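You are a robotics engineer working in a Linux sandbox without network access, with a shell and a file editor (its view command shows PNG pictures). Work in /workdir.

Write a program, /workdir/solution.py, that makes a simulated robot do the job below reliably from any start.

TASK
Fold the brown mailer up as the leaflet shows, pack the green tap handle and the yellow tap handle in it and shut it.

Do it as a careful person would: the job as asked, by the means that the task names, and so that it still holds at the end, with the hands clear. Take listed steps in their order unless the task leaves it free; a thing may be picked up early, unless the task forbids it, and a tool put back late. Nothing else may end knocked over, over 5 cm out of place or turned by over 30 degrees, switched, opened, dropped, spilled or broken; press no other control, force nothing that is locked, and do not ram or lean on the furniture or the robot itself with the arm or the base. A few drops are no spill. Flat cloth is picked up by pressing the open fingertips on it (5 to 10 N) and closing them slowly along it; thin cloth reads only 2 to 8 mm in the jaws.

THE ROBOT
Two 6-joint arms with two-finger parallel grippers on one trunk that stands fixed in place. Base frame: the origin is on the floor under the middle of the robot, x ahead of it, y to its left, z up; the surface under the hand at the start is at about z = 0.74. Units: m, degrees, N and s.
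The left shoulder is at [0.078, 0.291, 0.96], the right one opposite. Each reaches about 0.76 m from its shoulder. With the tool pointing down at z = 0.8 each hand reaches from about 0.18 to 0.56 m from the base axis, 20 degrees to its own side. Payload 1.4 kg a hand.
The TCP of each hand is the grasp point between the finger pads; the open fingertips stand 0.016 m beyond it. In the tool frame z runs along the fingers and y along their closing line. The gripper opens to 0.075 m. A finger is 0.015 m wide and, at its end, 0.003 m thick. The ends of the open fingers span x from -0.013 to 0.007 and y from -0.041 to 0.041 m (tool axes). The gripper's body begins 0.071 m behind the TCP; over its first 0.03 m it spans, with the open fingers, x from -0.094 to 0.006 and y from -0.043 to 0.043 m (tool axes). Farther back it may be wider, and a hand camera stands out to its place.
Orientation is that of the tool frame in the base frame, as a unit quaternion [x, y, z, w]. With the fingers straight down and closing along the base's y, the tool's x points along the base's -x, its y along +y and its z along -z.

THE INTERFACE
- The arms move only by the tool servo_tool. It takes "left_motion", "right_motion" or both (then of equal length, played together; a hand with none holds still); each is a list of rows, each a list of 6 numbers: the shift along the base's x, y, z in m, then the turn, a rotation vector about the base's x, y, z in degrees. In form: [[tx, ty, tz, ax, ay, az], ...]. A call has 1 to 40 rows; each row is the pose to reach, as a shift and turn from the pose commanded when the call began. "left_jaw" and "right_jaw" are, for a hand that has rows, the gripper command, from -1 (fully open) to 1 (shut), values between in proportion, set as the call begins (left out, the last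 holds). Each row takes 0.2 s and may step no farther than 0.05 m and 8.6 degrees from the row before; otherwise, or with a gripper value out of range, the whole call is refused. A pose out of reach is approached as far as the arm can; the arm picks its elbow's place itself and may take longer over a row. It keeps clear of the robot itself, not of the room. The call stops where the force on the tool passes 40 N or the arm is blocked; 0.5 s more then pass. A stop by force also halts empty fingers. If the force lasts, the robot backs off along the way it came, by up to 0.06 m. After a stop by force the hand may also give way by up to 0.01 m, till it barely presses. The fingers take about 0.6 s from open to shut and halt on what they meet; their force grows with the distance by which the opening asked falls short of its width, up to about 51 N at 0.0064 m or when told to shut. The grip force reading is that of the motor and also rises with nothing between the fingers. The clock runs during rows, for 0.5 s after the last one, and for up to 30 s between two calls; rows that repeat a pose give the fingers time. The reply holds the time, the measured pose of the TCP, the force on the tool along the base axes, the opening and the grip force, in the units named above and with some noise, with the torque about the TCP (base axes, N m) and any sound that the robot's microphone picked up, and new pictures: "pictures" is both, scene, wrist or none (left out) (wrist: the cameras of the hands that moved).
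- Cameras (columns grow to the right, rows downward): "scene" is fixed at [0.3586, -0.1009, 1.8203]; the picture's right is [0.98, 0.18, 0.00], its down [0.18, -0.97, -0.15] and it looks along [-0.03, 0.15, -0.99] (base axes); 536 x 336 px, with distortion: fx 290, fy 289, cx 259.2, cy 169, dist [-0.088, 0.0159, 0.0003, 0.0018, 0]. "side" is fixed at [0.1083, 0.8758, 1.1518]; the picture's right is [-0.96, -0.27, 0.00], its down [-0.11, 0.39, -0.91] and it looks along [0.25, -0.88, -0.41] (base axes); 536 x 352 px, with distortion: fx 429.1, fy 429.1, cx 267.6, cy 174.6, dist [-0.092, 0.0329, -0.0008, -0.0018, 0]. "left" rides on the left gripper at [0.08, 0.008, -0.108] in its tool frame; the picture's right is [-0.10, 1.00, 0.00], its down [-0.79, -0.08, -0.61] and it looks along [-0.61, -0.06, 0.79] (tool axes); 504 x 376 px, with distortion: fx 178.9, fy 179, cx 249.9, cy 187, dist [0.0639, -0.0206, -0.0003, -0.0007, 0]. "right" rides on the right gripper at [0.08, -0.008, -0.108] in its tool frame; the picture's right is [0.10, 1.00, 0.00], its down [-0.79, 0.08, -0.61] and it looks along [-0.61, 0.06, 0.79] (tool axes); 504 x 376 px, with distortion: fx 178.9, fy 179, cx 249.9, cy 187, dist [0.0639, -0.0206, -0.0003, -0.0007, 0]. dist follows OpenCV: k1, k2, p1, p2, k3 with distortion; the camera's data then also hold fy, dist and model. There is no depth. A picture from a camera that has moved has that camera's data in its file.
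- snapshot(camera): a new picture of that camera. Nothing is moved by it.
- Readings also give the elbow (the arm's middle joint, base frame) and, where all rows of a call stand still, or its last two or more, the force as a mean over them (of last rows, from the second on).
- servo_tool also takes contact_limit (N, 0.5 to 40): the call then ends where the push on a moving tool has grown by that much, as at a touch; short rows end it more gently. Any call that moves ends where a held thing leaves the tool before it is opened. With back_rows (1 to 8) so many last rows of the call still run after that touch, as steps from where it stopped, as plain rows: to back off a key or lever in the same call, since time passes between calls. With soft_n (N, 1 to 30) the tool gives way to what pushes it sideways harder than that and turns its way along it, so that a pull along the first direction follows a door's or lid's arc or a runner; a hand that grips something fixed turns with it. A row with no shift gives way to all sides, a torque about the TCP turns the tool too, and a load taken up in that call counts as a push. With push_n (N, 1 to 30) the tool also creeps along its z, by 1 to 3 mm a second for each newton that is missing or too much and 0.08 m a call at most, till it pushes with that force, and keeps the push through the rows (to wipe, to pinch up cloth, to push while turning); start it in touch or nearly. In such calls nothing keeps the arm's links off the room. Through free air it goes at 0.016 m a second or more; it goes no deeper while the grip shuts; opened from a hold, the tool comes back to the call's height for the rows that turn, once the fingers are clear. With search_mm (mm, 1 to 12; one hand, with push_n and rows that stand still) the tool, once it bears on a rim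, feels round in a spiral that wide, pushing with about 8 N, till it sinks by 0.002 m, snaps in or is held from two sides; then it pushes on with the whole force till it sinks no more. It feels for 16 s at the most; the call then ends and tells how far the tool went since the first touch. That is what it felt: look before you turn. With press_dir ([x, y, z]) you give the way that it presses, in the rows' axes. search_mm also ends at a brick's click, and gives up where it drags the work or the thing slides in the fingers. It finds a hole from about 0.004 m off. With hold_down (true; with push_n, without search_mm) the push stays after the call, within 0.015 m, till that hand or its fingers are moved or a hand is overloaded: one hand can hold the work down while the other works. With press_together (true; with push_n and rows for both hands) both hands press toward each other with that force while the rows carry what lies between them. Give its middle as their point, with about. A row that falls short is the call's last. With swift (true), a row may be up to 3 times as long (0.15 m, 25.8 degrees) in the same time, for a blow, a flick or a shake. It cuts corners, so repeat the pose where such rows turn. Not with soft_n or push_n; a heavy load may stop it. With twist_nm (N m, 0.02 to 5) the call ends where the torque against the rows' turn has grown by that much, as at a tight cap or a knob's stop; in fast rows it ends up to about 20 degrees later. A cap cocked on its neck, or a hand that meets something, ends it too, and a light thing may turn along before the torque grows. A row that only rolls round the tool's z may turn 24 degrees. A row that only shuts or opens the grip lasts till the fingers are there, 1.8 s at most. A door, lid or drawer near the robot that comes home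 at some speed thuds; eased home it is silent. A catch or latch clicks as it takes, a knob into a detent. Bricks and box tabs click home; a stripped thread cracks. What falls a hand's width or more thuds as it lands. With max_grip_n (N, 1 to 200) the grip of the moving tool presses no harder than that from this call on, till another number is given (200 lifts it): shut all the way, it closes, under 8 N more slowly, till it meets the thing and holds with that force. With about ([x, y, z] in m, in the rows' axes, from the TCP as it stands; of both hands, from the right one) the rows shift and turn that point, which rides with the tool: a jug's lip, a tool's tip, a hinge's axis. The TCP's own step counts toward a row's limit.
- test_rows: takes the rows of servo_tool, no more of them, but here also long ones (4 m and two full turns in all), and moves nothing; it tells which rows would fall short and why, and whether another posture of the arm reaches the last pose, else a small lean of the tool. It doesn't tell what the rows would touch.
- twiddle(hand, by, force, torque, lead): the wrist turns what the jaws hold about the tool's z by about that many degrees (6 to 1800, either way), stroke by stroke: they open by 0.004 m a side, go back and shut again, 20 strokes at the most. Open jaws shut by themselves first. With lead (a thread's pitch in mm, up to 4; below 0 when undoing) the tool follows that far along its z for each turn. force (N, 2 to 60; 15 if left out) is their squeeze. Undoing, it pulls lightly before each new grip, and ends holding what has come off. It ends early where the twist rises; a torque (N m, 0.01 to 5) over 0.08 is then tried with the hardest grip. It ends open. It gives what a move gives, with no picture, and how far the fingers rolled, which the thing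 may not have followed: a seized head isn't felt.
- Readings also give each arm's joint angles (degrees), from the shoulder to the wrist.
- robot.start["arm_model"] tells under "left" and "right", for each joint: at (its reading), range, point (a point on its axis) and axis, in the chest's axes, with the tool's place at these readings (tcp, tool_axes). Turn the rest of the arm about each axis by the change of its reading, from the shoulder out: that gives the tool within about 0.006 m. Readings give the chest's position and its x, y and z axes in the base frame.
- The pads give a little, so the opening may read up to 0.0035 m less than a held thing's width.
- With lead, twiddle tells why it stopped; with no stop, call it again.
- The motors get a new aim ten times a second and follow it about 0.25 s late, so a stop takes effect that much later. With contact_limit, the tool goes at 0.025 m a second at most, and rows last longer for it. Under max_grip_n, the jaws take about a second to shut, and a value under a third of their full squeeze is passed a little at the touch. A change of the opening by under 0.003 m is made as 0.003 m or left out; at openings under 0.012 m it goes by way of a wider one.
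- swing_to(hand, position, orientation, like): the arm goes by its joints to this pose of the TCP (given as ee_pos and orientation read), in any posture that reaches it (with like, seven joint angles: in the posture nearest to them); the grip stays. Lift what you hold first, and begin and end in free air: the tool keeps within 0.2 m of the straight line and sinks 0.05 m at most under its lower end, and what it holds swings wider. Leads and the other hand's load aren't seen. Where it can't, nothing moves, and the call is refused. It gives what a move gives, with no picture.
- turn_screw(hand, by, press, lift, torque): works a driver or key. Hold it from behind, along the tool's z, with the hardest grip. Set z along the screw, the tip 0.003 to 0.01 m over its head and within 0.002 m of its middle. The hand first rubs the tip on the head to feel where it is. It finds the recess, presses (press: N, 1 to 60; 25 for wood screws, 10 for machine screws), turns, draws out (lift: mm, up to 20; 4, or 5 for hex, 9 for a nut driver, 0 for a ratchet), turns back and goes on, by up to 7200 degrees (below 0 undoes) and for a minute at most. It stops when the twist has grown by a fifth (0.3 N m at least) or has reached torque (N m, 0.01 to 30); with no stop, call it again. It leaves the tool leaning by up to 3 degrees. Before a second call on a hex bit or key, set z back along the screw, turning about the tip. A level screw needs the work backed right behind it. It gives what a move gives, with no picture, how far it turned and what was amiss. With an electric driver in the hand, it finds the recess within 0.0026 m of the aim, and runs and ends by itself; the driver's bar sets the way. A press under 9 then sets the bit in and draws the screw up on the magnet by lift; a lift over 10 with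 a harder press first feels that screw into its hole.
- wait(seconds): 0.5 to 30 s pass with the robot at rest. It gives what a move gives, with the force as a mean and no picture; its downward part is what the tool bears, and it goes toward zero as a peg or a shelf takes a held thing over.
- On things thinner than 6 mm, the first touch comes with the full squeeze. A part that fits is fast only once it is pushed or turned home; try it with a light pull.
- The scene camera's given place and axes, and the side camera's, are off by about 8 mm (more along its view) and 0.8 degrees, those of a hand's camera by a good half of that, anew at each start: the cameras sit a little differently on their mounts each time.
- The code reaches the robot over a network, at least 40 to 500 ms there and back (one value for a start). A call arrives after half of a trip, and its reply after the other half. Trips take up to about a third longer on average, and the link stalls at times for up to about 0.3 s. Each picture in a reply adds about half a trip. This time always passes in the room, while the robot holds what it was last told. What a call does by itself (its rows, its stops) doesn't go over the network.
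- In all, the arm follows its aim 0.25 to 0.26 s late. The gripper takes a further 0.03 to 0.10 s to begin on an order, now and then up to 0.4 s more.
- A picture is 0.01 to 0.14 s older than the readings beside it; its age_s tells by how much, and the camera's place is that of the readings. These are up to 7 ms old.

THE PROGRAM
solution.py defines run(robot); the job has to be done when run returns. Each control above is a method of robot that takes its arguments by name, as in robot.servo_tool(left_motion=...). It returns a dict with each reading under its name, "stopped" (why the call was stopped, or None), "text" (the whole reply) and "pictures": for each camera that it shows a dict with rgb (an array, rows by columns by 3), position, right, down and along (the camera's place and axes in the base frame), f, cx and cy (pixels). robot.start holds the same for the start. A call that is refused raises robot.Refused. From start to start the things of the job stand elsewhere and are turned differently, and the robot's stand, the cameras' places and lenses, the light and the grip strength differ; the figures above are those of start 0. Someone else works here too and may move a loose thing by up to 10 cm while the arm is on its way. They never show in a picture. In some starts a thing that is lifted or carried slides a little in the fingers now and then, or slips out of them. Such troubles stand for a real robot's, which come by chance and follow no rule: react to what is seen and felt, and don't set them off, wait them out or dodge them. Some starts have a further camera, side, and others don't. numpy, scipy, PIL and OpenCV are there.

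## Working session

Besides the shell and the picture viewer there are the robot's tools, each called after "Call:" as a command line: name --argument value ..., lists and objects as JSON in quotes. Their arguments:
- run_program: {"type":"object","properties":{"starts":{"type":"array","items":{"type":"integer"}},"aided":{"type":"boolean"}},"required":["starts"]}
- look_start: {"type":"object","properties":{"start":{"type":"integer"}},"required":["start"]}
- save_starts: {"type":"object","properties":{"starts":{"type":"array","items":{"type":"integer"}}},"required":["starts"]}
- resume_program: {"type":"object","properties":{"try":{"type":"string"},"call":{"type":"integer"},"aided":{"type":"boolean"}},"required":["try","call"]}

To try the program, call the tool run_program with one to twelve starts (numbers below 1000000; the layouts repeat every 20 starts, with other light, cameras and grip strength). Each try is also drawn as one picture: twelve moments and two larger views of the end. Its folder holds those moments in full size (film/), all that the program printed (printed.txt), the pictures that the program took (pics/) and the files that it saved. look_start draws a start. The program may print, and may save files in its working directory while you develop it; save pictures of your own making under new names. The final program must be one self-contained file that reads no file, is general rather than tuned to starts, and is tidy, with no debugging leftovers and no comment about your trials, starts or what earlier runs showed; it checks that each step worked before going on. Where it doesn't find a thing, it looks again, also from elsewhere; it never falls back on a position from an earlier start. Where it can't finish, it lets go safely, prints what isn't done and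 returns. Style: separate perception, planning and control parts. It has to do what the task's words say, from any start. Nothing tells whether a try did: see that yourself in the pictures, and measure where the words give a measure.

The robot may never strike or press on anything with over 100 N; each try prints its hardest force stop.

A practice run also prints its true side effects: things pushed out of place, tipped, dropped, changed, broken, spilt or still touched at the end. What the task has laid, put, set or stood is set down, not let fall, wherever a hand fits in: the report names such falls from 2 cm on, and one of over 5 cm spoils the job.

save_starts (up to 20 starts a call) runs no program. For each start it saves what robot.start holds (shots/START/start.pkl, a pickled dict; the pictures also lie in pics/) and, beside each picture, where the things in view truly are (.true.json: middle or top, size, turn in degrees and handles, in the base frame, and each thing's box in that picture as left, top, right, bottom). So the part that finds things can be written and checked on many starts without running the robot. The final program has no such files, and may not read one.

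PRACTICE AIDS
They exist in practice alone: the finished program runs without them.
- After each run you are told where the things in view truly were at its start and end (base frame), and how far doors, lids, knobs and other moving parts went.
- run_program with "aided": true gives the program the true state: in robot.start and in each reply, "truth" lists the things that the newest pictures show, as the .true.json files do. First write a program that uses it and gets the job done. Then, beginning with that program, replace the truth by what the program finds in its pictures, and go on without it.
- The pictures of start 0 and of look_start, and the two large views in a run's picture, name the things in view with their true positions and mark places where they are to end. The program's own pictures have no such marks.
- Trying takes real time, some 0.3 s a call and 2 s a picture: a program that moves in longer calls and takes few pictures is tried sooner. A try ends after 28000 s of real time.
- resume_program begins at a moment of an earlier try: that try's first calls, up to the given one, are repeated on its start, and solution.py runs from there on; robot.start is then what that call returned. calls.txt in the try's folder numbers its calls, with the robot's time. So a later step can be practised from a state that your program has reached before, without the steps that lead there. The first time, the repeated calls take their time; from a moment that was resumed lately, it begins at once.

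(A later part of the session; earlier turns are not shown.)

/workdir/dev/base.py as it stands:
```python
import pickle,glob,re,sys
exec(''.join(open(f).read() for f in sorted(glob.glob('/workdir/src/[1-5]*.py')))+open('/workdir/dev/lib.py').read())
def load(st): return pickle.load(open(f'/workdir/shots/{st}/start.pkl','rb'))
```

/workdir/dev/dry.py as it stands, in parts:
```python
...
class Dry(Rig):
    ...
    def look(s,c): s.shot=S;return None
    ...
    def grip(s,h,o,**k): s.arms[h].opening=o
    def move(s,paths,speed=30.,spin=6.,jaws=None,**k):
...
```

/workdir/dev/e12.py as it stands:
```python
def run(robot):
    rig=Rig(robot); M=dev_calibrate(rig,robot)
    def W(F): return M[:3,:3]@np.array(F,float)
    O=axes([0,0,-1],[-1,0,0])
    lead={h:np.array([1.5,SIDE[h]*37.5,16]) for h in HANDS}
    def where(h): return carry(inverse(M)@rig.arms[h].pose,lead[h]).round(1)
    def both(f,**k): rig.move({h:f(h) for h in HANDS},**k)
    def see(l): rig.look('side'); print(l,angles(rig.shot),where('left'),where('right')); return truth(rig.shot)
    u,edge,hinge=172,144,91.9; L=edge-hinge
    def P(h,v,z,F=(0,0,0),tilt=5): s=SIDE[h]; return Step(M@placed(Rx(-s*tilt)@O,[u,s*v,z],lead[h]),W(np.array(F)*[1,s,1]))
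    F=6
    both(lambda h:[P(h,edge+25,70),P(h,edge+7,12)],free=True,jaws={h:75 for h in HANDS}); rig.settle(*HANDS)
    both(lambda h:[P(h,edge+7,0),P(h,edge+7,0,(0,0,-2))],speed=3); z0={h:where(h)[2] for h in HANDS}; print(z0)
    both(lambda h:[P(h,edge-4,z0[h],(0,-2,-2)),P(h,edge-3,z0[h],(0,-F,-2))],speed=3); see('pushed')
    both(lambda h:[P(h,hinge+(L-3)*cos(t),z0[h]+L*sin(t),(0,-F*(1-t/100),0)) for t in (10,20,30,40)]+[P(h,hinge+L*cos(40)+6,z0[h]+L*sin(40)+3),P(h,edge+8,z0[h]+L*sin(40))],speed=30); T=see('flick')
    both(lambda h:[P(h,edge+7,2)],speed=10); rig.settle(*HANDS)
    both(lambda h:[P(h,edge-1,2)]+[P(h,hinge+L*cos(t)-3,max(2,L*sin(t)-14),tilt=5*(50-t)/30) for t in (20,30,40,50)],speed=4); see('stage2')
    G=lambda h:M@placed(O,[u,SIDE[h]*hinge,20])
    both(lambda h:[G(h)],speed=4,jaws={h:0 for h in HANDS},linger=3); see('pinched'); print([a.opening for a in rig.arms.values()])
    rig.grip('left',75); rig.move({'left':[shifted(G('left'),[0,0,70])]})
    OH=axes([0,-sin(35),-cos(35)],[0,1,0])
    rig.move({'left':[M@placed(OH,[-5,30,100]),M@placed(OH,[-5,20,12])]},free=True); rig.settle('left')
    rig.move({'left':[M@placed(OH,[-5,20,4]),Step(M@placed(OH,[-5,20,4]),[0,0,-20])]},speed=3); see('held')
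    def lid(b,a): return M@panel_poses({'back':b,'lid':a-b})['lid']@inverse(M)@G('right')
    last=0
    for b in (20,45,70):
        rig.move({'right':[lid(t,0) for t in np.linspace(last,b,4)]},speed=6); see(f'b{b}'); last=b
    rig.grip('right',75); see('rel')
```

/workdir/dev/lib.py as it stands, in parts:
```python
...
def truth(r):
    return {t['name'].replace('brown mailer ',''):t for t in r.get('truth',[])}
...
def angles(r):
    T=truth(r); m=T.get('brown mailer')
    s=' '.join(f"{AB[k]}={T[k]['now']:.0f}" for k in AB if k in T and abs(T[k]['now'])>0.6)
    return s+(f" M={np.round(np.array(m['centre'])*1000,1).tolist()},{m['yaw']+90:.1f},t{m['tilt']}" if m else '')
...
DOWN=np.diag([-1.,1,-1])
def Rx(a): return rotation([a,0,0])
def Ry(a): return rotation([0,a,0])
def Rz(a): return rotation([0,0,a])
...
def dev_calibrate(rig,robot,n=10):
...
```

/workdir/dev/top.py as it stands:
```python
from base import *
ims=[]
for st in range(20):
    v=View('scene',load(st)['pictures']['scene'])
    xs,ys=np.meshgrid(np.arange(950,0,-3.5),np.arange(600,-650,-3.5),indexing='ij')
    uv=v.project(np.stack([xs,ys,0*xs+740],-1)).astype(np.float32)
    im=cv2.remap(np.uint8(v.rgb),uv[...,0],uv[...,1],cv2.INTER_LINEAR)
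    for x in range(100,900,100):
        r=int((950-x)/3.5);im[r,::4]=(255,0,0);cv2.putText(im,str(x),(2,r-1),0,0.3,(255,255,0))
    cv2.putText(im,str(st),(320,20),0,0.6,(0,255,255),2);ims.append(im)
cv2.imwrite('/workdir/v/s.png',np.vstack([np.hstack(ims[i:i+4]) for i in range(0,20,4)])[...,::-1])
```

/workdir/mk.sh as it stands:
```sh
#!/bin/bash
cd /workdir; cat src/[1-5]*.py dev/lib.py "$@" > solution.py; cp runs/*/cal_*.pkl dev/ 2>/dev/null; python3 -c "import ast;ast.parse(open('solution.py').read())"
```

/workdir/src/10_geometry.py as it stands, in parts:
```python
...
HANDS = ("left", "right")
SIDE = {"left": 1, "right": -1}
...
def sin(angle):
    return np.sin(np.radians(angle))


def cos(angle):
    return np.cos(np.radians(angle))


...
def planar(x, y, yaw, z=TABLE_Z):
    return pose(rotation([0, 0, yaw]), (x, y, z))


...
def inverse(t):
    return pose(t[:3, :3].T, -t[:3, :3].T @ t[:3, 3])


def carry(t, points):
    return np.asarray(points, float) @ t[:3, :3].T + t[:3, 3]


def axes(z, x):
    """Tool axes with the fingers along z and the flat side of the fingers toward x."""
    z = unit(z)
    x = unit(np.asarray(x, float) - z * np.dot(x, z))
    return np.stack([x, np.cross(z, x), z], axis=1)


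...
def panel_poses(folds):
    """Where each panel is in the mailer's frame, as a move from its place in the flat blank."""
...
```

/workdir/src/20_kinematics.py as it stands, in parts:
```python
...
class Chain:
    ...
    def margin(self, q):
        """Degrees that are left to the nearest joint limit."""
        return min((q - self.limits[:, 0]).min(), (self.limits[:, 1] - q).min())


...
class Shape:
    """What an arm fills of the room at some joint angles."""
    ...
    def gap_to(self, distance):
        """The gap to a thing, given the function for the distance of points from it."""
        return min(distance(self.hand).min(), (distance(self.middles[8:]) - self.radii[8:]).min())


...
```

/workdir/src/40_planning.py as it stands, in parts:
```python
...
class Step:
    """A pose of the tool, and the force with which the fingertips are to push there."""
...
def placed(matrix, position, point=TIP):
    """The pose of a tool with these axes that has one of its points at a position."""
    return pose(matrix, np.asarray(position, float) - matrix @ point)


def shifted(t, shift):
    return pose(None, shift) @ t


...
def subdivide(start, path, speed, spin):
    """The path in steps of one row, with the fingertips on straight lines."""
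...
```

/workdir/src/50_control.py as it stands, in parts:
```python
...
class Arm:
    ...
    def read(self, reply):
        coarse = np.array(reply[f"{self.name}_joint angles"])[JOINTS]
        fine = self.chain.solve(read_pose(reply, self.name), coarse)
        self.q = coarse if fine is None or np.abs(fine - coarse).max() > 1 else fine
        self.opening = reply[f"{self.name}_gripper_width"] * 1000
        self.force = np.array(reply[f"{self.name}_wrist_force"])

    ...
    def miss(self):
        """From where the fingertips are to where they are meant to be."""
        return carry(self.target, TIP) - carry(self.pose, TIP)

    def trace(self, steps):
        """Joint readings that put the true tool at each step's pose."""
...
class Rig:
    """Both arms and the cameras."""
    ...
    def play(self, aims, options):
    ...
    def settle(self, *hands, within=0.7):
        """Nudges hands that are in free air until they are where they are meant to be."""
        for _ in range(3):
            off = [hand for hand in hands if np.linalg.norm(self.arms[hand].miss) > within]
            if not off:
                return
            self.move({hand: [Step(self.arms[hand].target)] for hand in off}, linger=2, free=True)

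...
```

```bash
cd /workdir/dev && cat > l.py <<'EOF'
from base import *
import json
for st in range(20):
    T={}
    for f in glob.glob(f'/workdir/shots/{st}/pics/*.true.json'):
        t=json.load(open(f))
        for x in (t if isinstance(t,list) else t['things']): T[x['name']]=x
    m=T['brown mailer'];M=planar(m['centre'][0]*1000,m['centre'][1]*1000,m['yaw']+90)
    s=f"{st} ({M[0,3]:.0f},{M[1,3]:.0f}) yaw {m['yaw']+90:.0f} side={'side' in load(st)['pictures']}"
    for n in('green','yellow'):
        h=T.get(n+' tap handle')
        if h: s+=f"  {n} {np.round(np.array(h['centre'][:2])*1000).astype(int)} yaw {h['yaw']:.0f}"
    print(s)
print(load(0)['arm_model']['left'])
EOF
python3 l.py; python3 top.py
```

```text
0 (266,28) yaw 14 side=True  green [395 402] yaw 145  yellow [ 473 -236] yaw -28
1 (283,-32) yaw 2 side=True  green [378 335] yaw -87  yellow [ 343 -287] yaw -179
2 (292,77) yaw -26 side=True  green [539 387] yaw -50  yellow [ 473 -218] yaw -41
3 (368,42) yaw 0 side=True  green [475 423] yaw -91  yellow [ 566 -192] yaw -173
4 (332,40) yaw 17 side=True  green [463 340] yaw 37  yellow [ 452 -186] yaw 13
5 (272,16) yaw -1 side=True  green [482 293] yaw -106  yellow [ 277 -461] yaw -99
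6 (267,-107) yaw -3 side=True  green [508 257] yaw 135  yellow [ 408 -404] yaw -19
7 (278,8) yaw 26 side=True  green [486 276] yaw -171  yellow [ 276 -399] yaw 7
8 (266,-18) yaw -15 side=True  green [432 333] yaw -152  yellow [ 372 -280] yaw -135
9 (400,-143) yaw 6 side=True  green [442 267] yaw 107  yellow [ 455 -455] yaw 28
10 (512,-140) yaw 208 side=True  green [699 298] yaw -130  yellow [ 397 -430] yaw -70
11 (333,-30) yaw 6 side=True  green [492 270] yaw -9  yellow [ 394 -401] yaw -142
12 (321,99) yaw 16 side=True  green [396 378] yaw -58  yellow [ 466 -211] yaw 132
13 (284,-30) yaw 17 side=True  green [496 196] yaw 1  yellow [ 412 -340] yaw 77
14 (440,-5) yaw -1 side=True  green [519 356] yaw -148  yellow [ 611 -375] yaw 21
15 (286,115) yaw -8 side=True  green [249 390] yaw 35  yellow [ 413 -214] yaw 37
16 (263,-123) yaw -21 side=True  green [317 249] yaw 105  yellow [ 434 -560] yaw 90
17 (306,-48) yaw -13 side=True  green [482 299] yaw -139  yellow [ 392 -340] yaw 125
18 (268,75) yaw -11 side=True  green [434 404] yaw -70  yellow [ 510 -147] yaw -11
19 (262,-103) yaw -12 side=True  green [480 138] yaw 78  yellow [ 460 -391] yaw 98
{'at': [27.64, 10.11, 0.0, 94.74, 75.15, 89.35, 27.05], 'range': [[-148.0, 173.0], [-88.0, 118.0], [0.0, 0.0], [2.0, 175.0], [-88.0, 88.0], [2.0, 178.0], [-118.0, 118.0]], 'point': [[0.06, 0.3, -0.0409], [0.0777, 0.2907, 0.0], [0.0777, 0.2907, 0.0], [0.1187, 0.2692, 0.2599], [0.3421, 0.1522, 0.2551], [0.3772, 0.1339, 0.1812], [0.342, 0.1519, 0.1458]], 'axis': [[0.0, 0.0, -1.0], [0.464, 0.8859, 0.0], [0.0, 0.0, 0.0], [0.464, 0.8859, 0.0], [0.464, 0.8859, 0.0], [0.8859, -0.464, 0.0002], [0.0051, 0.0101, 0.9999]], 'slides': [False, False, False, False, False, False, False], 'tcp': [0.2973, 0.151, 0.0151], 'tool_axes': [[-0.9999, 0.0104, 0.005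], [0.0104, 0.9999, -0.0102], [-0.0051, -0.0101, -0.9999]]}
```

View /workdir/v/s.png

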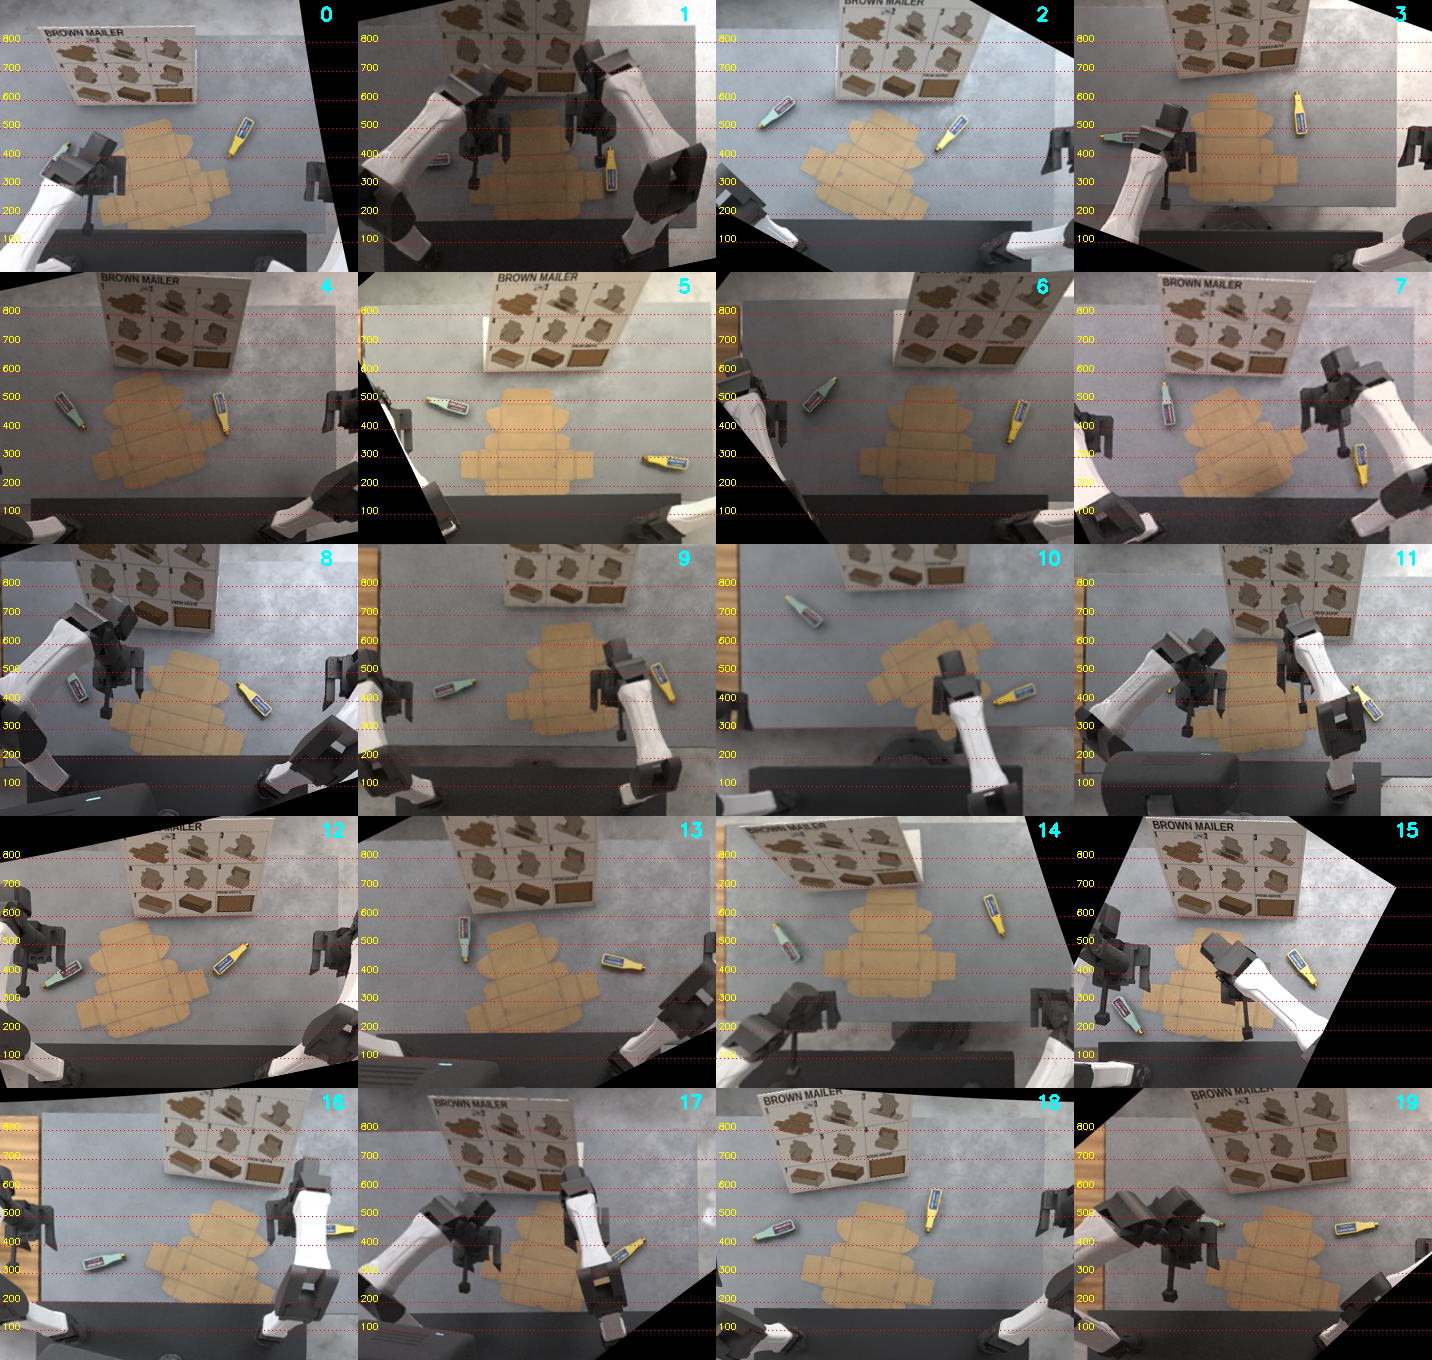

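```bash
cd /workdir/dev && python3 dry.py 3 e12.py 2>&1 | grep -v "M=" | tail
```

```text
    both(lambda h:[P(h,edge+25,70),P(h,edge+7,12)],free=True,jaws={h:75 for h in HANDS}); rig.settle(*HANDS)
    ~~~~^^^^^^^^^^^^^^^^^^^^^^^^^^^^^^^^^^^^^^^^^^^^^^^^^^^^^^^^^^^^^^^^^^^^^^^^^^^^^^^^
  File "e12.py", line 7, in both
    def both(f,**k): rig.move({h:f(h) for h in HANDS},**k)
                     ~~~~~~~~^^^^^^^^^^^^^^^^^^^^^^^^^^^^^
  File "/workdir/dev/dry.py", line 22, in move
    Q={h:s.arms[h].trace(subdivide(Step(s.arms[h].target,s.arms[h].push),p,speed,spin)) for h,p in paths.items()}
         ~~~~~~~~~~~~~~~^^^^^^^^^^^^^^^^^^^^^^^^^^^^^^^^^^^^^^^^^^^^^^^^^^^^^^^^^^^^^^^
  File "<string>", line 586, in trace
base.Trouble: the left arm cannot reach a pose that it needs
```

```bash
cd /workdir/dev && sed -i 's/O=axes(\[0,0,-1\],\[-1,0,0\])/O=Ry(-10)@axes([0,0,-1],[-1,0,0])/; s/np.array(\[1.5,SIDE\[h\]\*37.5,16\])/np.array([5,SIDE[h]*37.5,16])/; s/u,edge,hinge=172/u,edge,hinge=169/' e12.py && python3 dry.py 3 e12.py 2>&1 | grep -v "M=" | tail
```

```text
    both(lambda h:[P(h,hinge+(L-3)*cos(t),z0[h]+L*sin(t),(0,-F*(1-t/100),0)) for t in (10,20,30,40)]+[P(h,hinge+L*cos(40)+6,z0[h]+L*sin(40)+3),P(h,edge+8,z0[h]+L*sin(40))],speed=30); T=see('flick')
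    ~~~~^^^^^^^^^^^^^^^^^^^^^^^^^^^^^^^^^^^^^^^^^^^^^^^^^^^^^^^^^^^^^^^^^^^^^^^^^^^^^^^^^^^^^^^^^^^^^^^^^^^^^^^^^^^^^^^^^^^^^^^^^^^^^^^^^^^^^^^^^^^^^^^^^^^^^^^^^^^^^^^^^^^^^^^^^^^^^
  File "e12.py", line 7, in both
    def both(f,**k): rig.move({h:f(h) for h in HANDS},**k)
                     ~~~~~~~~^^^^^^^^^^^^^^^^^^^^^^^^^^^^^
  File "/workdir/dev/dry.py", line 22, in move
    Q={h:s.arms[h].trace(subdivide(Step(s.arms[h].target,s.arms[h].push),p,speed,spin)) for h,p in paths.items()}
         ~~~~~~~~~~~~~~~^^^^^^^^^^^^^^^^^^^^^^^^^^^^^^^^^^^^^^^^^^^^^^^^^^^^^^^^^^^^^^^
  File "<string>", line 586, in trace
base.Trouble: the right arm cannot reach a pose that it needs
```

```bash
cd /workdir/dev && sed -i 's/O=Ry(-10)/O=Ry(-18)/' e12.py && python3 dry.py 3 e12.py 2>&1 | grep -v "M=" | tail -8 | cut -c1-200
```

```text
{'left': np.float64(-0.0), 'right': np.float64(0.0)}
[0, 0]
```

```bash
cd /workdir && ./mk.sh dev/e12.py
```

```text
(no output)
```

Call:
run_program --starts '[3]' --aided true

```text
start 3: the program ran to its end; ended at 70 s after 34 calls; force stops 0; side effects: handle box is still touched; picture: runs/029_start3/film.png
truly, at the start (base frame, m): brown mailer middle [0.368, 0.042, 0.741], turned -90.0 degrees; green tap handle middle [0.475, 0.423, 0.749], turned -91.0 degrees; brown mailer inside top [0.372, 0.042, 0.743], turned -90.0 degrees; yellow tap handle middle [0.566, -0.192, 0.749], turned -173.0 degrees; brown mailer left wall top middle [0.368, 0.21, 0.741], turned to -0.0 degrees (shut 90.0, open 0.0); brown mailer left outer wall middle [0.368, 0.176, 0.741], turned to -0.0 degrees (shut 90.0, open 0.0); brown mailer left inner wall middle [0.368, 0.243, 0.741], turned to -0.0 degrees (shut 90.0,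 open 0.0); brown mailer left front ear middle [0.287, 0.165, 0.741], turned to -0.0 degrees (shut 90.0, open 0.0); brown mailer left back ear middle [0.449, 0.165, 0.741], turned to 0.0 degrees (shut 90.0, open 0.0); brown mailer front wall middle [0.286, 0.042, 0.741], turned to 0.0 degrees (shut 90.0, open 0.0); brown mailer back wall middle [0.45, 0.042, 0.741], turned to -0.0 degrees (shut 90.0, open 0.0); brown mailer left lid wing middle [0.53, 0.157, 0.741], turned to 0.0 degrees (shut 90.0, open 0.0); brown mailer lid middle [0.531, 0.043, 0.741], turned to -0.0 degrees (shut 90.0, open 0.0); brown mailer right front ear middle [0.288, -0.08, 0.741], turned to -0.0 degrees (shut 90.0, open 0.0); brown mailer right outer wall middle [0.368, -0.092, 0.741], turned to -0.0 degrees (shut 90.0, open 0.0); brown mailer right inner wall middle [0.368, -0.158, 0.741], turned to -0.0 degrees (shut 90.0, open 0.0)
truly, at the end (base frame, m): brown mailer middle [0.368, 0.039, 0.741], turned -90.0 degrees; green tap handle middle [0.475, 0.423, 0.749], turned -91.0 degrees; brown mailer inside top [0.372, 0.039, 0.743], turned -90.0 degrees; yellow tap handle middle [0.566, -0.192, 0.749], turned -173.0 degrees; brown mailer front wall middle [0.286, 0.039, 0.742], turned to 0.0 degrees (shut 90.0, open 0.0); brown mailer back wall middle [0.45, 0.039, 0.741], turned to 0.0 degrees (shut 90.0, open 0.0); brown mailer right lid wing middle [0.531, -0.075, 0.742], turned to 1.3 degrees (shut 90.0, open 0.0); brown mailer left outer wall middle [0.368, 0.173, 0.742], turned to 0.0 degrees (shut 90.0, open 0.0); brown mailer right back ear middle [0.449, -0.083, 0.742], turned to 0.0 degrees (shut 90.0, open 0.0); brown mailer left front ear middle [0.287, 0.161, 0.742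], turned to 0.1 degrees (shut 90.0, open 0.0); brown mailer left back ear middle [0.448, 0.162, 0.741], turned to 0.0 degrees (shut 90.0, open 0.0); brown mailer lid middle [0.531, 0.039, 0.742], turned to 0.1 degrees (shut 90.0, open 0.0); brown mailer left wall top middle [0.368, 0.207, 0.742], turned to -0.0 degrees (shut 90.0, open 0.0); brown mailer right outer wall middle [0.368, -0.095, 0.742], turned to 0.0 degrees (shut 90.0, open 0.0); brown mailer left inner wall middle [0.368, 0.24, 0.742], turned to 0.0 degrees (shut 90.0, open 0.0); brown mailer right wall top middle [0.369, -0.129, 0.742], turned to -0.0 degrees (shut 90.0, open 0.0)
truly, parts that move: brown mailer left wall top turns from 90 (shut) to 0 (open) degrees: -0 at the start, -0 to -0 on the way, -0 at the end; brown mailer left outer wall turns from 90 (shut) to 0 (open) degrees: -0 at the start, -0 to -0 on the way, 0 at the end; brown mailer left inner wall turns from 90 (shut) to 0 (open) degrees: -0 at the start, -0 to -0 on the way, 0 at the end; brown mailer left front ear turns from 90 (shut) to 0 (open) degrees: -0 at the start, -0 to 0.1 on the way, 0.1 at the end; brown mailer left back ear turns from 90 (shut) to 0 (open) degrees: 0 at the start, 0 to 0 on the way, 0 at the end; brown mailer front wall turns from 90 (shut) to 0 (open) degrees: 0 at the start, 0 to 0 on the way, 0 at the end; brown mailer back wall turns from 90 (shut) to 0 (open) degrees: -0 at the start, -0 to 0.1 on the way, 0 at the end; brown mailer left lid wing turns from 90 (shut) to 0 (open) degrees: 0 at the start, 0 to 1.2 on the way, 1.2 at the end
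{'left': np.float64(0.0), 'right': np.float64(-3.3)}
pushed  M=[368.0, 41.0, 741.0],0.0,t0 [165.5 140.    0.2] [ 163.8 -140.4   -3. ]
flick Lw=1 Rw=1 M=[368.0, 40.0, 742.0],1.0,t0 [167.5 153.1  29.4] [ 167.  -151.7   25.4]
stage2 Lw=1 Rw=1 M=[368.0, 39.0, 742.0],0.0,t0 [168.4 123.   27.9] [ 170.  -123.2   30.4]
pinched Lw=1 Rw=1 M=[368.0, 39.0, 742.0],0.0,t0 [164.5 127.4  16.3] [ 158.6 -130.9    8.6]
[0.0, 0.0]
held Rw=1 M=[368.0, 39.0, 741.0],0.0,t0 [29.9 26.  -0.4] [ 159.8 -130.    10.7]
b20 Rw=1 M=[368.0, 39.0, 741.0],0.0,t0 [30.  25.6 -0.2] [ 154.3 -132.2   29.1]
b45 Rw=1 M=[368.0, 39.0, 741.0],0.0,t0 [30.  25.5 -0.2] [ 145.3 -130.2   54.3]
b70 Rw=1 M=[368.0, 39.0, 741.0],0.0,t0 [30.1 25.4 -0.2] [ 123.3 -130.7   70.3]
rel Rw=1 M=[368.0, 39.0, 741.0],0.0,t0 [30.1 25.3 -0.2] [ 123.1 -130.9   70.3]
```

```bash
cd /workdir && tail -n 12 runs/025*/printed.txt | cut -c1-900; tail -n 8 runs/024*/printed.txt | cut -c1-900
```

```text
 left front 10 75 8
pushed=-0 [-77.7 143.   -0.4]; arc=43 [-77.1 132.1  32.6]; rel=18 [-79.5 146.5  41. ]; push50=44 [-76.7 124.4  21.4]; rel=23 [-74.4 132.4   3.4]; push90=81 [-76.6 104.   29.2]; rel=44 [-76.  125.4  19.4]; push130=125 [-78.6  83.5  24.5]; rel=82 [-75.1 105.6  31.8]; waited=81 [-75.6 105.9  31.5]; 
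 right front 10 75 20
pushed=0 [ -76.3 -142.8   -1.4]; arc=5 [ -72.  -115.9   31.5]; rel=5 [ -75.6 -129.8   43.1]; 
 left back 7 75 20
pushed=0 [ 74.6 141.6  -0.5]; arc=35 [ 75.3 134.5  27.3]; rel=13 [ 75.1 148.9  34.6]; push90=70 [ 75.8 107.1  25.7]; rel=45 [ 78.  126.   21.3]; push120=108 [73.9 89.9 25.7]; rel=71 [ 75.6 112.5  32.1]; waited=70 [ 75.8 112.7  31.9]; 
 right back 10 75 8
pushed=2 [  74.3 -141.    -1.1]; arc=50 [  75.6 -127.1   34. ]; rel=22 [  72.6 -145.7   39.8]; push140=127 [ 77.  -79.8  24.1]; rel=92 [  77.3 -101.    29.6]; waited=91 [  75.1 -100.9   28.9]; 
 left front 9 75 8
pushed=-0 [143.   -0.1] [6. 2.]; a5=6 [143.2   4.8] [ 5. -1.]; a10=11 [143.    9.2] [ 3. -0.]; a15=13 [142.6  11.1] [ 4. -0.]; a20=16 [142.1  13. ] [ 4. -1.]; a25=23 [140.8  19.1] [ 4. -1.]; a30=29 [139.1  22.8] [2. 1.]; rel=9 [153.   33.1] [-0.  0.]; 
 right front 9 0 0
pushed=2 [-143.2   -1.1] [-7.  1.]; a5=6 [-142.6    3.4] [-6.  1.]; a10=9 [-142.7    5.9] [-5.  0.]; a15=0 [-122.8   13.6] [-0. -1.]; a20=0 [-120.    17.2] [ 0. -1.]; a25=0 [-120.9   18.9] [ 1. -0.]; a30=0 [-119.9   24.2] [-1. -0.]; rel=0 [-133.3   34.8] [0. 2.]; 
 left back 9 75 8
pushed=0 [140.6  -0.6] [6. 1.]; arc=3 [118.3  27.2] [0. 1.]; rel=3 [131.8  34.1] [-0. -0.]; 
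 right back 9 0 -4
pushed=0 [-141.7   -3.2] [-6.  1.]; arc=0 [-123.3   16.7] [1. 0.]; rel=0 [-138.4   23.8] [1. 0.]; 
```

```bash
cd /workdir/dev && python3 - <<'EOF'
s=open('e12.py').read()
a=s.index("    both(lambda h:[P(h,hinge+(L-3)*cos(t)"); b=s.index("    both(lambda h:[P(h,edge+7,2)]")
s=s[:a]+"""    for Fz in (0,2,4,6):
        both(lambda h:[P(h,edge-3,z0[h],(0,-F,Fz-1)),P(h,edge-3,z0[h],(0,-F,Fz))],speed=3); T=see(f'Fz{Fz}')
    w={h:where(h) for h in HANDS}
    both(lambda h:[P(h,abs(w[h][1])+3,w[h][2]),P(h,edge+8,w[h][2])],speed=8); T=see('rel')
    if not hasattr(rig,'dry') and min(T['left lid wing']['now'],T['right lid wing']['now'])<6: return
"""+s[b:]
s=s.replace("F=6\n","F=12\n")
open('e12.py','w').write(s)
EOF
python3 dry.py 3 e12.py 2>&1 | grep -v "M=" | tail -8 | cut -c1-200; cd ..; ./mk.sh dev/e12.py
```

```text
{'left': np.float64(-0.0), 'right': np.float64(0.0)}
[0, 0]
```

Call:
run_program --starts '[3]' --aided true

```text
start 3: the program crashed; ended at 31 s after 17 calls; force stops 0; side effects: none; picture: runs/030_start3/film.png
truly, at the start (base frame, m): brown mailer middle [0.368, 0.042, 0.741], turned -90.0 degrees; green tap handle middle [0.475, 0.423, 0.749], turned -91.0 degrees; brown mailer inside top [0.372, 0.042, 0.743], turned -90.0 degrees; yellow tap handle middle [0.566, -0.192, 0.749], turned -173.0 degrees; brown mailer left wall top middle [0.368, 0.21, 0.741], turned to -0.0 degrees (shut 90.0, open 0.0); brown mailer left outer wall middle [0.368, 0.176, 0.741], turned to -0.0 degrees (shut 90.0, open 0.0); brown mailer left inner wall middle [0.368, 0.243, 0.741], turned to -0.0 degrees (shut 90.0, open 0.0); brown mailer left front ear middle [0.287, 0.165, 0.741], turned to -0.0 degrees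 (shut 90.0, open 0.0); brown mailer left back ear middle [0.449, 0.165, 0.741], turned to 0.0 degrees (shut 90.0, open 0.0); brown mailer front wall middle [0.286, 0.042, 0.741], turned to 0.0 degrees (shut 90.0, open 0.0); brown mailer back wall middle [0.45, 0.042, 0.741], turned to -0.0 degrees (shut 90.0, open 0.0); brown mailer left lid wing middle [0.53, 0.157, 0.741], turned to 0.0 degrees (shut 90.0, open 0.0); brown mailer lid middle [0.531, 0.043, 0.741], turned to -0.0 degrees (shut 90.0, open 0.0); brown mailer right front ear middle [0.288, -0.08, 0.741], turned to -0.0 degrees (shut 90.0, open 0.0); brown mailer right outer wall middle [0.368, -0.092, 0.741], turned to -0.0 degrees (shut 90.0, open 0.0); brown mailer right inner wall middle [0.368, -0.158, 0.741], turned to -0.0 degrees (shut 90.0, open 0.0)
truly, at the end (base frame, m): brown mailer middle [0.388, 0.014, 0.742], turned -87.0 degrees; green tap handle middle [0.475, 0.423, 0.749], turned -91.0 degrees; brown mailer inside top [0.392, 0.014, 0.743], turned -87.0 degrees; yellow tap handle middle [0.566, -0.192, 0.749], turned -173.0 degrees; brown mailer left lid wing middle [0.544, 0.137, 0.742], turned to 2.6 degrees (shut 90.0, open 0.0); brown mailer lid middle [0.55, 0.022, 0.742], turned to 0.0 degrees (shut 90.0, open 0.0); brown mailer left back ear middle [0.462, 0.14, 0.742], turned to 0.0 degrees (shut 90.0, open 0.0); brown mailer right lid wing middle [0.556, -0.088, 0.754], turned to 34.8 degrees (shut 90.0, open 0.0); brown mailer back wall middle [0.47, 0.018, 0.742], turned to -0.1 degrees (shut 90.0, open 0.0); brown mailer tuck flap middle [0.627, 0.026, 0.742], turned to 0.1 degrees (shut 90.0, open 0.0); brown mailer right back ear middle [0.475, -0.104, 0.742], turned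 to 0.1 degrees (shut 90.0, open 0.0); brown mailer left outer wall middle [0.381, 0.148, 0.742], turned to 0.0 degrees (shut 90.0, open 0.0); brown mailer left wall top middle [0.379, 0.182, 0.742], turned to 0.0 degrees (shut 90.0, open 0.0); brown mailer left inner wall middle [0.378, 0.214, 0.742], turned to -0.0 degrees (shut 90.0, open 0.0); brown mailer right outer wall middle [0.395, -0.12, 0.742], turned to 0.1 degrees (shut 90.0, open 0.0); brown mailer right wall top middle [0.397, -0.154, 0.742], turned to -0.0 degrees (shut 90.0, open 0.0)
truly, parts that move: brown mailer left wall top turns from 90 (shut) to 0 (open) degrees: -0 at the start, -0 to -0 on the way, 0 at the end; brown mailer left outer wall turns from 90 (shut) to 0 (open) degrees: -0 at the start, -0 to -0 on the way, 0 at the end; brown mailer left inner wall turns from 90 (shut) to 0 (open) degrees: -0 at the start, -0 to -0 on the way, -0 at the end; brown mailer left front ear turns from 90 (shut) to 0 (open) degrees: -0 at the start, -0 to -0 on the way, -0 at the end; brown mailer left back ear turns from 90 (shut) to 0 (open) degrees: 0 at the start, 0 to 0 on the way, 0 at the end; brown mailer front wall turns from 90 (shut) to 0 (open) degrees: 0 at the start, 0 to 0 on the way, 0 at the end; brown mailer back wall turns from 90 (shut) to 0 (open) degrees: -0 at the start, -0.1 to 0.2 on the way, -0.1 at the end; brown mailer left lid wing turns from 90 (shut) to 0 (open) degrees: 0 at the start, 0 to 17.1 on the way, 2.6 at the end
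{'left': np.float64(0.2), 'right': np.float64(-3.4)}
pushed  M=[367.0, 42.0, 742.0],0.0,t0 [166.1 138.2   0.4] [ 163.7 -137.5   -2.1]
Fz0 Lw=1 Rw=1 M=[368.0, 42.0, 742.0],0.0,t0 [167.  138.4   1.6] [ 165.7 -137.3   -0.1]
Fz2 Lw=2 Rw=7 M=[371.0, 39.0, 742.0],1.0,t0 [168.3 138.5   3.4] [ 170.7 -136.6    5.6]
Fz4 Lw=17 Rw=47 M=[380.0, 36.0, 742.0],2.0,t0 [175.6 134.7  16.3] [ 181.3 -124.2   35.5]
Fz6 Lw=3 Rw=35 M=[388.0, 14.0, 742.0],3.0,t0 [184.   85.1  28. ] [192.4 -70.   55.9]
[]
Traceback (most recent call last):
  File "solution.py", line 776, in run
    both(lambda h:[P(h,abs(w[h][1])+3,w[h][2]),P(h,edge+8,w[h][2])],speed=8); T=see('rel')
    ~~~~^^^^^^^^^^^^^^^^^^^^^^^^^^^^^^^^^^^^^^^^^^^^^^^^^^^^^^^^^^^^^^^^^^^^
  File "solution.py", line 765, in both
    def both(f,**k): rig.move({h:f(h) for h in HANDS},**k)
                     ~~~~~~~~^^^^^^^^^^^^^^^^^^^^^^^^^^^^^
  File "solution.py", line 650, in move
    self.play(aims, options)
    ~~~~~~~~~^^^^^^^^^^^^^^^
  File "solution.py", line 679, in play
    raise Trouble(f"a move ended early: {reply['stopped'] or 'out of reach'}")
<run_path>.Trouble: a move ended early: stopped in row 7 (left hand): the arm was blocked (hand on the other arm); the commanded pose is now the measured one
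```

```bash
cd /workdir/dev && cat > e13.py <<'EOF'
def run(robot):
    rig=Rig(robot); M=dev_calibrate(rig,robot); h='right'; s=-1; A=rig.arms[h]
    def W(F): return M[:3,:3]@np.array(F,float)
    O=Ry(-18)@axes([0,0,-1],[-1,0,0]); lead=np.array([5,s*37.5,16])
    def where(): return carry(inverse(M)@A.pose,lead).round(1)
    def see(l): rig.look('side'); print(l,angles(rig.shot),where(),A.miss.round(1)); return truth(rig.shot)
    OH=axes([0,-sin(40),-cos(40)],[0,1,0])
    def hold(u,v,F):
        rig.move({'left':[M@placed(OH,[u,v,60]),M@placed(OH,[u,v,12])]},free=True); rig.settle('left')
        rig.move({'left':[M@placed(OH,[u,v,4]),Step(M@placed(OH,[u,v,4]),[0,0,-F])]},speed=3)
    def unhold(): t=rig.arms['left'].target; rig.move({'left':[t,shifted(t,[0,0,50])]},speed=15)
    u,edge,hinge=169,144,91.9; L=edge-hinge; F=12
    def P(v,z,F=(0,0,0),tilt=7): return Step(M@placed(Rx(-s*tilt)@O,[u,s*v,z],lead),W(np.array(F)*[1,s,1]))
    hold(160,15,22)
    for k in range(3):
        rig.move({h:[P(edge+25,50),P(edge+7,12)]},free=True,jaws={h:75}); rig.settle(h)
        rig.move({h:[P(edge+7,-2),P(edge+7,-2,(0,0,-2))]},speed=3); z0=where()[2]
        rig.move({h:[P(edge-4,z0,(0,-2,-2)),P(edge-3,z0,(0,-F,-3))]},speed=3); see('pushed')
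        rig.move({h:[P(hinge+(L-3)*cos(t),z0+L*sin(t),(0,-F*(1-t/100),0)) for t in range(4,41,4)]},speed=2); see('arc')
        w=where(); rig.move({h:[P(s*w[1]+3,w[2]+2),P(edge+8,w[2]+5)]},speed=8); T=see('rel')
        if hasattr(rig,'dry') or T['right lid wing']['now']>7: break
    else: return
    rig.move({h:[P(edge+7,2)]},speed=10); rig.settle(h)
    rig.move({h:[P(edge-1,2)]+[P(hinge+L*cos(t)-3,max(2,L*sin(t)-12),tilt=7*(50-t)/30) for t in (20,30,40,50)]},speed=4); see('stage2')
    G=M@placed(O,[u,s*hinge,20])
    rig.move({h:[G]},speed=4,jaws={h:0},linger=3); see('pinched'); print(A.opening)
    unhold(); hold(-5,20,22); see('held')
    def lid(b,a): return M@panel_poses({'back':b,'lid':a-b})['lid']@inverse(M)@G
    last=0
    for b in (20,45,70):
        rig.move({'right':[lid(t,0) for t in np.linspace(last,b,4)]},speed=6); see(f'b{b}'); last=b
    rig.grip('right',75); see('rel')
EOF
python3 dry.py 3 e13.py 2>&1 | grep -v "M=" | tail -8 | cut -c1-200; cd ..; ./mk.sh dev/e13.py
```

```text
line [24] ['right'] arms 11 trunk 151 low 47 joint 35
0
```

Call:
run_program --starts '[3]' --aided true

```text
start 3: the program ran to its end; ended at 88 s after 40 calls; force stops 0; side effects: handle box is still touched; picture: runs/031_start3/film.png
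truly, at the start (base frame, m): brown mailer middle [0.368, 0.042, 0.741], turned -90.0 degrees; green tap handle middle [0.475, 0.423, 0.749], turned -91.0 degrees; brown mailer inside top [0.372, 0.042, 0.743], turned -90.0 degrees; yellow tap handle middle [0.566, -0.192, 0.749], turned -173.0 degrees; brown mailer left wall top middle [0.368, 0.21, 0.741], turned to -0.0 degrees (shut 90.0, open 0.0); brown mailer left outer wall middle [0.368, 0.176, 0.741], turned to -0.0 degrees (shut 90.0, open 0.0); brown mailer left inner wall middle [0.368, 0.243, 0.741], turned to -0.0 degrees (shut 90.0, open 0.0); brown mailer left front ear middle [0.287, 0.165, 0.741], turned to -0.0 degrees (shut 90.0, open 0.0); brown mailer left back ear middle [0.449, 0.165, 0.741], turned to 0.0 degrees (shut 90.0, open 0.0); brown mailer front wall middle [0.286, 0.042, 0.741], turned to 0.0 degrees (shut 90.0, open 0.0); brown mailer back wall middle [0.45, 0.042, 0.741], turned to -0.0 degrees (shut 90.0, open 0.0); brown mailer left lid wing middle [0.53, 0.157, 0.741], turned to 0.0 degrees (shut 90.0, open 0.0); brown mailer lid middle [0.531, 0.043, 0.741], turned to -0.0 degrees (shut 90.0, open 0.0); brown mailer right front ear middle [0.288, -0.08, 0.741], turned to -0.0 degrees (shut 90.0, open 0.0); brown mailer right outer wall middle [0.368, -0.092, 0.741], turned to -0.0 degrees (shut 90.0, open 0.0); brown mailer right inner wall middle [0.368, -0.158, 0.741], turned to -0.0 degrees (shut 90.0, open 0.0)
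truly, at the end (base frame, m): brown mailer middle [0.37, 0.041, 0.741], turned -90.0 degrees; green tap handle middle [0.475, 0.423, 0.749], turned -91.0 degrees; brown mailer inside top [0.374, 0.041, 0.743], turned -90.0 degrees; yellow tap handle middle [0.566, -0.192, 0.749], turned -173.0 degrees; brown mailer front wall middle [0.288, 0.042, 0.742], turned to 0.0 degrees (shut 90.0, open 0.0); brown mailer right lid wing middle [0.532, -0.073, 0.747], turned to 13.5 degrees (shut 90.0, open 0.0); brown mailer back wall middle [0.452, 0.041, 0.741], turned to 0.0 degrees (shut 90.0, open 0.0); brown mailer left outer wall middle [0.371, 0.175, 0.741], turned to 0.0 degrees (shut 90.0, open 0.0); brown mailer right back ear middle [0.45, -0.081, 0.742], turned to 0.0 degrees (shut 90.0, open 0.0); brown mailer left front ear middle [0.29, 0.164, 0.742], turned to 0.0 degrees (shut 90.0, open 0.0); brown mailer left back ear middle [0.451, 0.164, 0.742], turned to 0.1 degrees (shut 90.0, open 0.0); brown mailer left wall top middle [0.371, 0.209, 0.742], turned to -0.0 degrees (shut 90.0, open 0.0); brown mailer lid middle [0.533, 0.041, 0.742], turned to -0.0 degrees (shut 90.0, open 0.0); brown mailer right outer wall middle [0.37, -0.093, 0.741], turned to 0.0 degrees (shut 90.0, open 0.0); brown mailer left inner wall middle [0.371, 0.242, 0.742], turned to -0.0 degrees (shut 90.0, open 0.0); brown mailer right wall top middle [0.37, -0.127, 0.742], turned to -0.0 degrees (shut 90.0, open 0.0)
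truly, parts that move: brown mailer left wall top turns from 90 (shut) to 0 (open) degrees: -0 at the start, -0 to -0 on the way, -0 at the end; brown mailer left outer wall turns from 90 (shut) to 0 (open) degrees: -0 at the start, -0 to -0 on the way, 0 at the end; brown mailer left inner wall turns from 90 (shut) to 0 (open) degrees: -0 at the start, -0 to -0 on the way, -0 at the end; brown mailer left front ear turns from 90 (shut) to 0 (open) degrees: -0 at the start, -0 to -0 on the way, 0 at the end; brown mailer left back ear turns from 90 (shut) to 0 (open) degrees: 0 at the start, 0 to 0.1 on the way, 0.1 at the end; brown mailer front wall turns from 90 (shut) to 0 (open) degrees: 0 at the start, 0 to 0 on the way, 0 at the end; brown mailer back wall turns from 90 (shut) to 0 (open) degrees: -0 at the start, -0 to -0 on the way, 0 at the end; brown mailer left lid wing turns from 90 (shut) to 0 (open) degrees: 0 at the start, 0 to 0.1 on the way, 0.1 at the end
pushed  M=[368.0, 42.0, 742.0],0.0,t0 [ 165.1 -136.8   -2.7] [ 3.8 -4.5 -0.1]
arc Rw=34 M=[368.0, 42.0, 742.0],0.0,t0 [ 166.  -131.    26.5] [2.8 1.2 4.6]
rel Rw=13 M=[368.0, 42.0, 742.0],0.0,t0 [ 168.1 -151.3   26.3] [ 1.  -0.8  5.3]
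stage2 Rw=14 M=[369.0, 42.0, 742.0],0.0,t0 [ 171.8 -126.9   30.8] [-2.8  4.5 -2.4]
pinched Rw=14 M=[369.0, 42.0, 742.0],0.0,t0 [ 161.8 -130.7   11.1] [2.6 1.2 7.7]
0.0
held Rw=14 M=[370.0, 42.0, 741.0],0.0,t0 [ 160.8 -131.    11.1] [3.6 1.5 7.8]
b20 Rw=14 M=[370.0, 42.0, 741.0],0.0,t0 [ 158.6 -130.9   34.2] [1.8 1.5 5.3]
b45 Rw=14 M=[370.0, 41.0, 741.0],0.0,t0 [ 145.2 -130.7   55. ] [1.  1.3 6.9]
b70 Rw=14 M=[370.0, 41.0, 741.0],0.0,t0 [ 122.8 -130.    69.9] [1.2 0.6 6.1]
rel Rw=14 M=[370.0, 41.0, 741.0],0.0,t0 [ 122.6 -130.3   69.7] [1.3 0.9 6.3]
```

```bash
cd /workdir/dev && cat > e14.py <<'EOF'
def run(robot):
    rig=Rig(robot); rng=np.random.default_rng(3); log=[]
    def sample_pose(h):
        s=SIDE[h];a=rig.arms[h]
        while True:
            R=Rx(-s*rng.uniform(-10,55))@Ry(rng.uniform(-35,15))@Rz(s*rng.uniform(-100,20))@DOWN
            t=placed(R,[rng.uniform(260,520),s*rng.uniform(170,420),rng.uniform(810,900)])
            try: g=a.trace(subdivide(Step(a.target),[t],30,6))
            except Trouble: continue
            if min(a.chain.margin(q) for q in g)<9: continue
            S=[Shape(a.chain,q,75) for q in g[::2]]+[Shape(a.chain,g[-1],75)]
            if min(x.gap_to(trunk_distance) for x in S)<35 or min(x.hand[:,2].min() for x in S)<800 or max(x.hand[:,0].max() for x in S)>570 or (s*S[-1].hand[:,1]).min()<70: continue
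            return t
    for i in range(30):
        try:
            rig.move({h:[sample_pose(h)] for h in HANDS},speed=45,spin=8)
            for k in range(2):
                d={h:rng.choice([-1,1],6)*np.array([2,3,3,3.5,3.5,3.5]) if k==0 else -d[h]*1.3 for h in HANDS}
                aims={h:np.array([rig.arms[h].aim+d[h]*f for f in (.25,.5,.75,1,1,1)]) for h in HANDS}
                rig.play(aims,{})
                for h,a in rig.arms.items(): log.append((h,d[h],a.aim.copy(),a.q.copy(),a.force.copy())); a.goal=a.q.copy()
        except Trouble as e: print(i,e)
    pickle.dump((robot.start['arm_model'],log),open('sysid.pkl','wb'))
EOF
cd ..; ./mk.sh dev/e14.py
```

```text
(no output)
```

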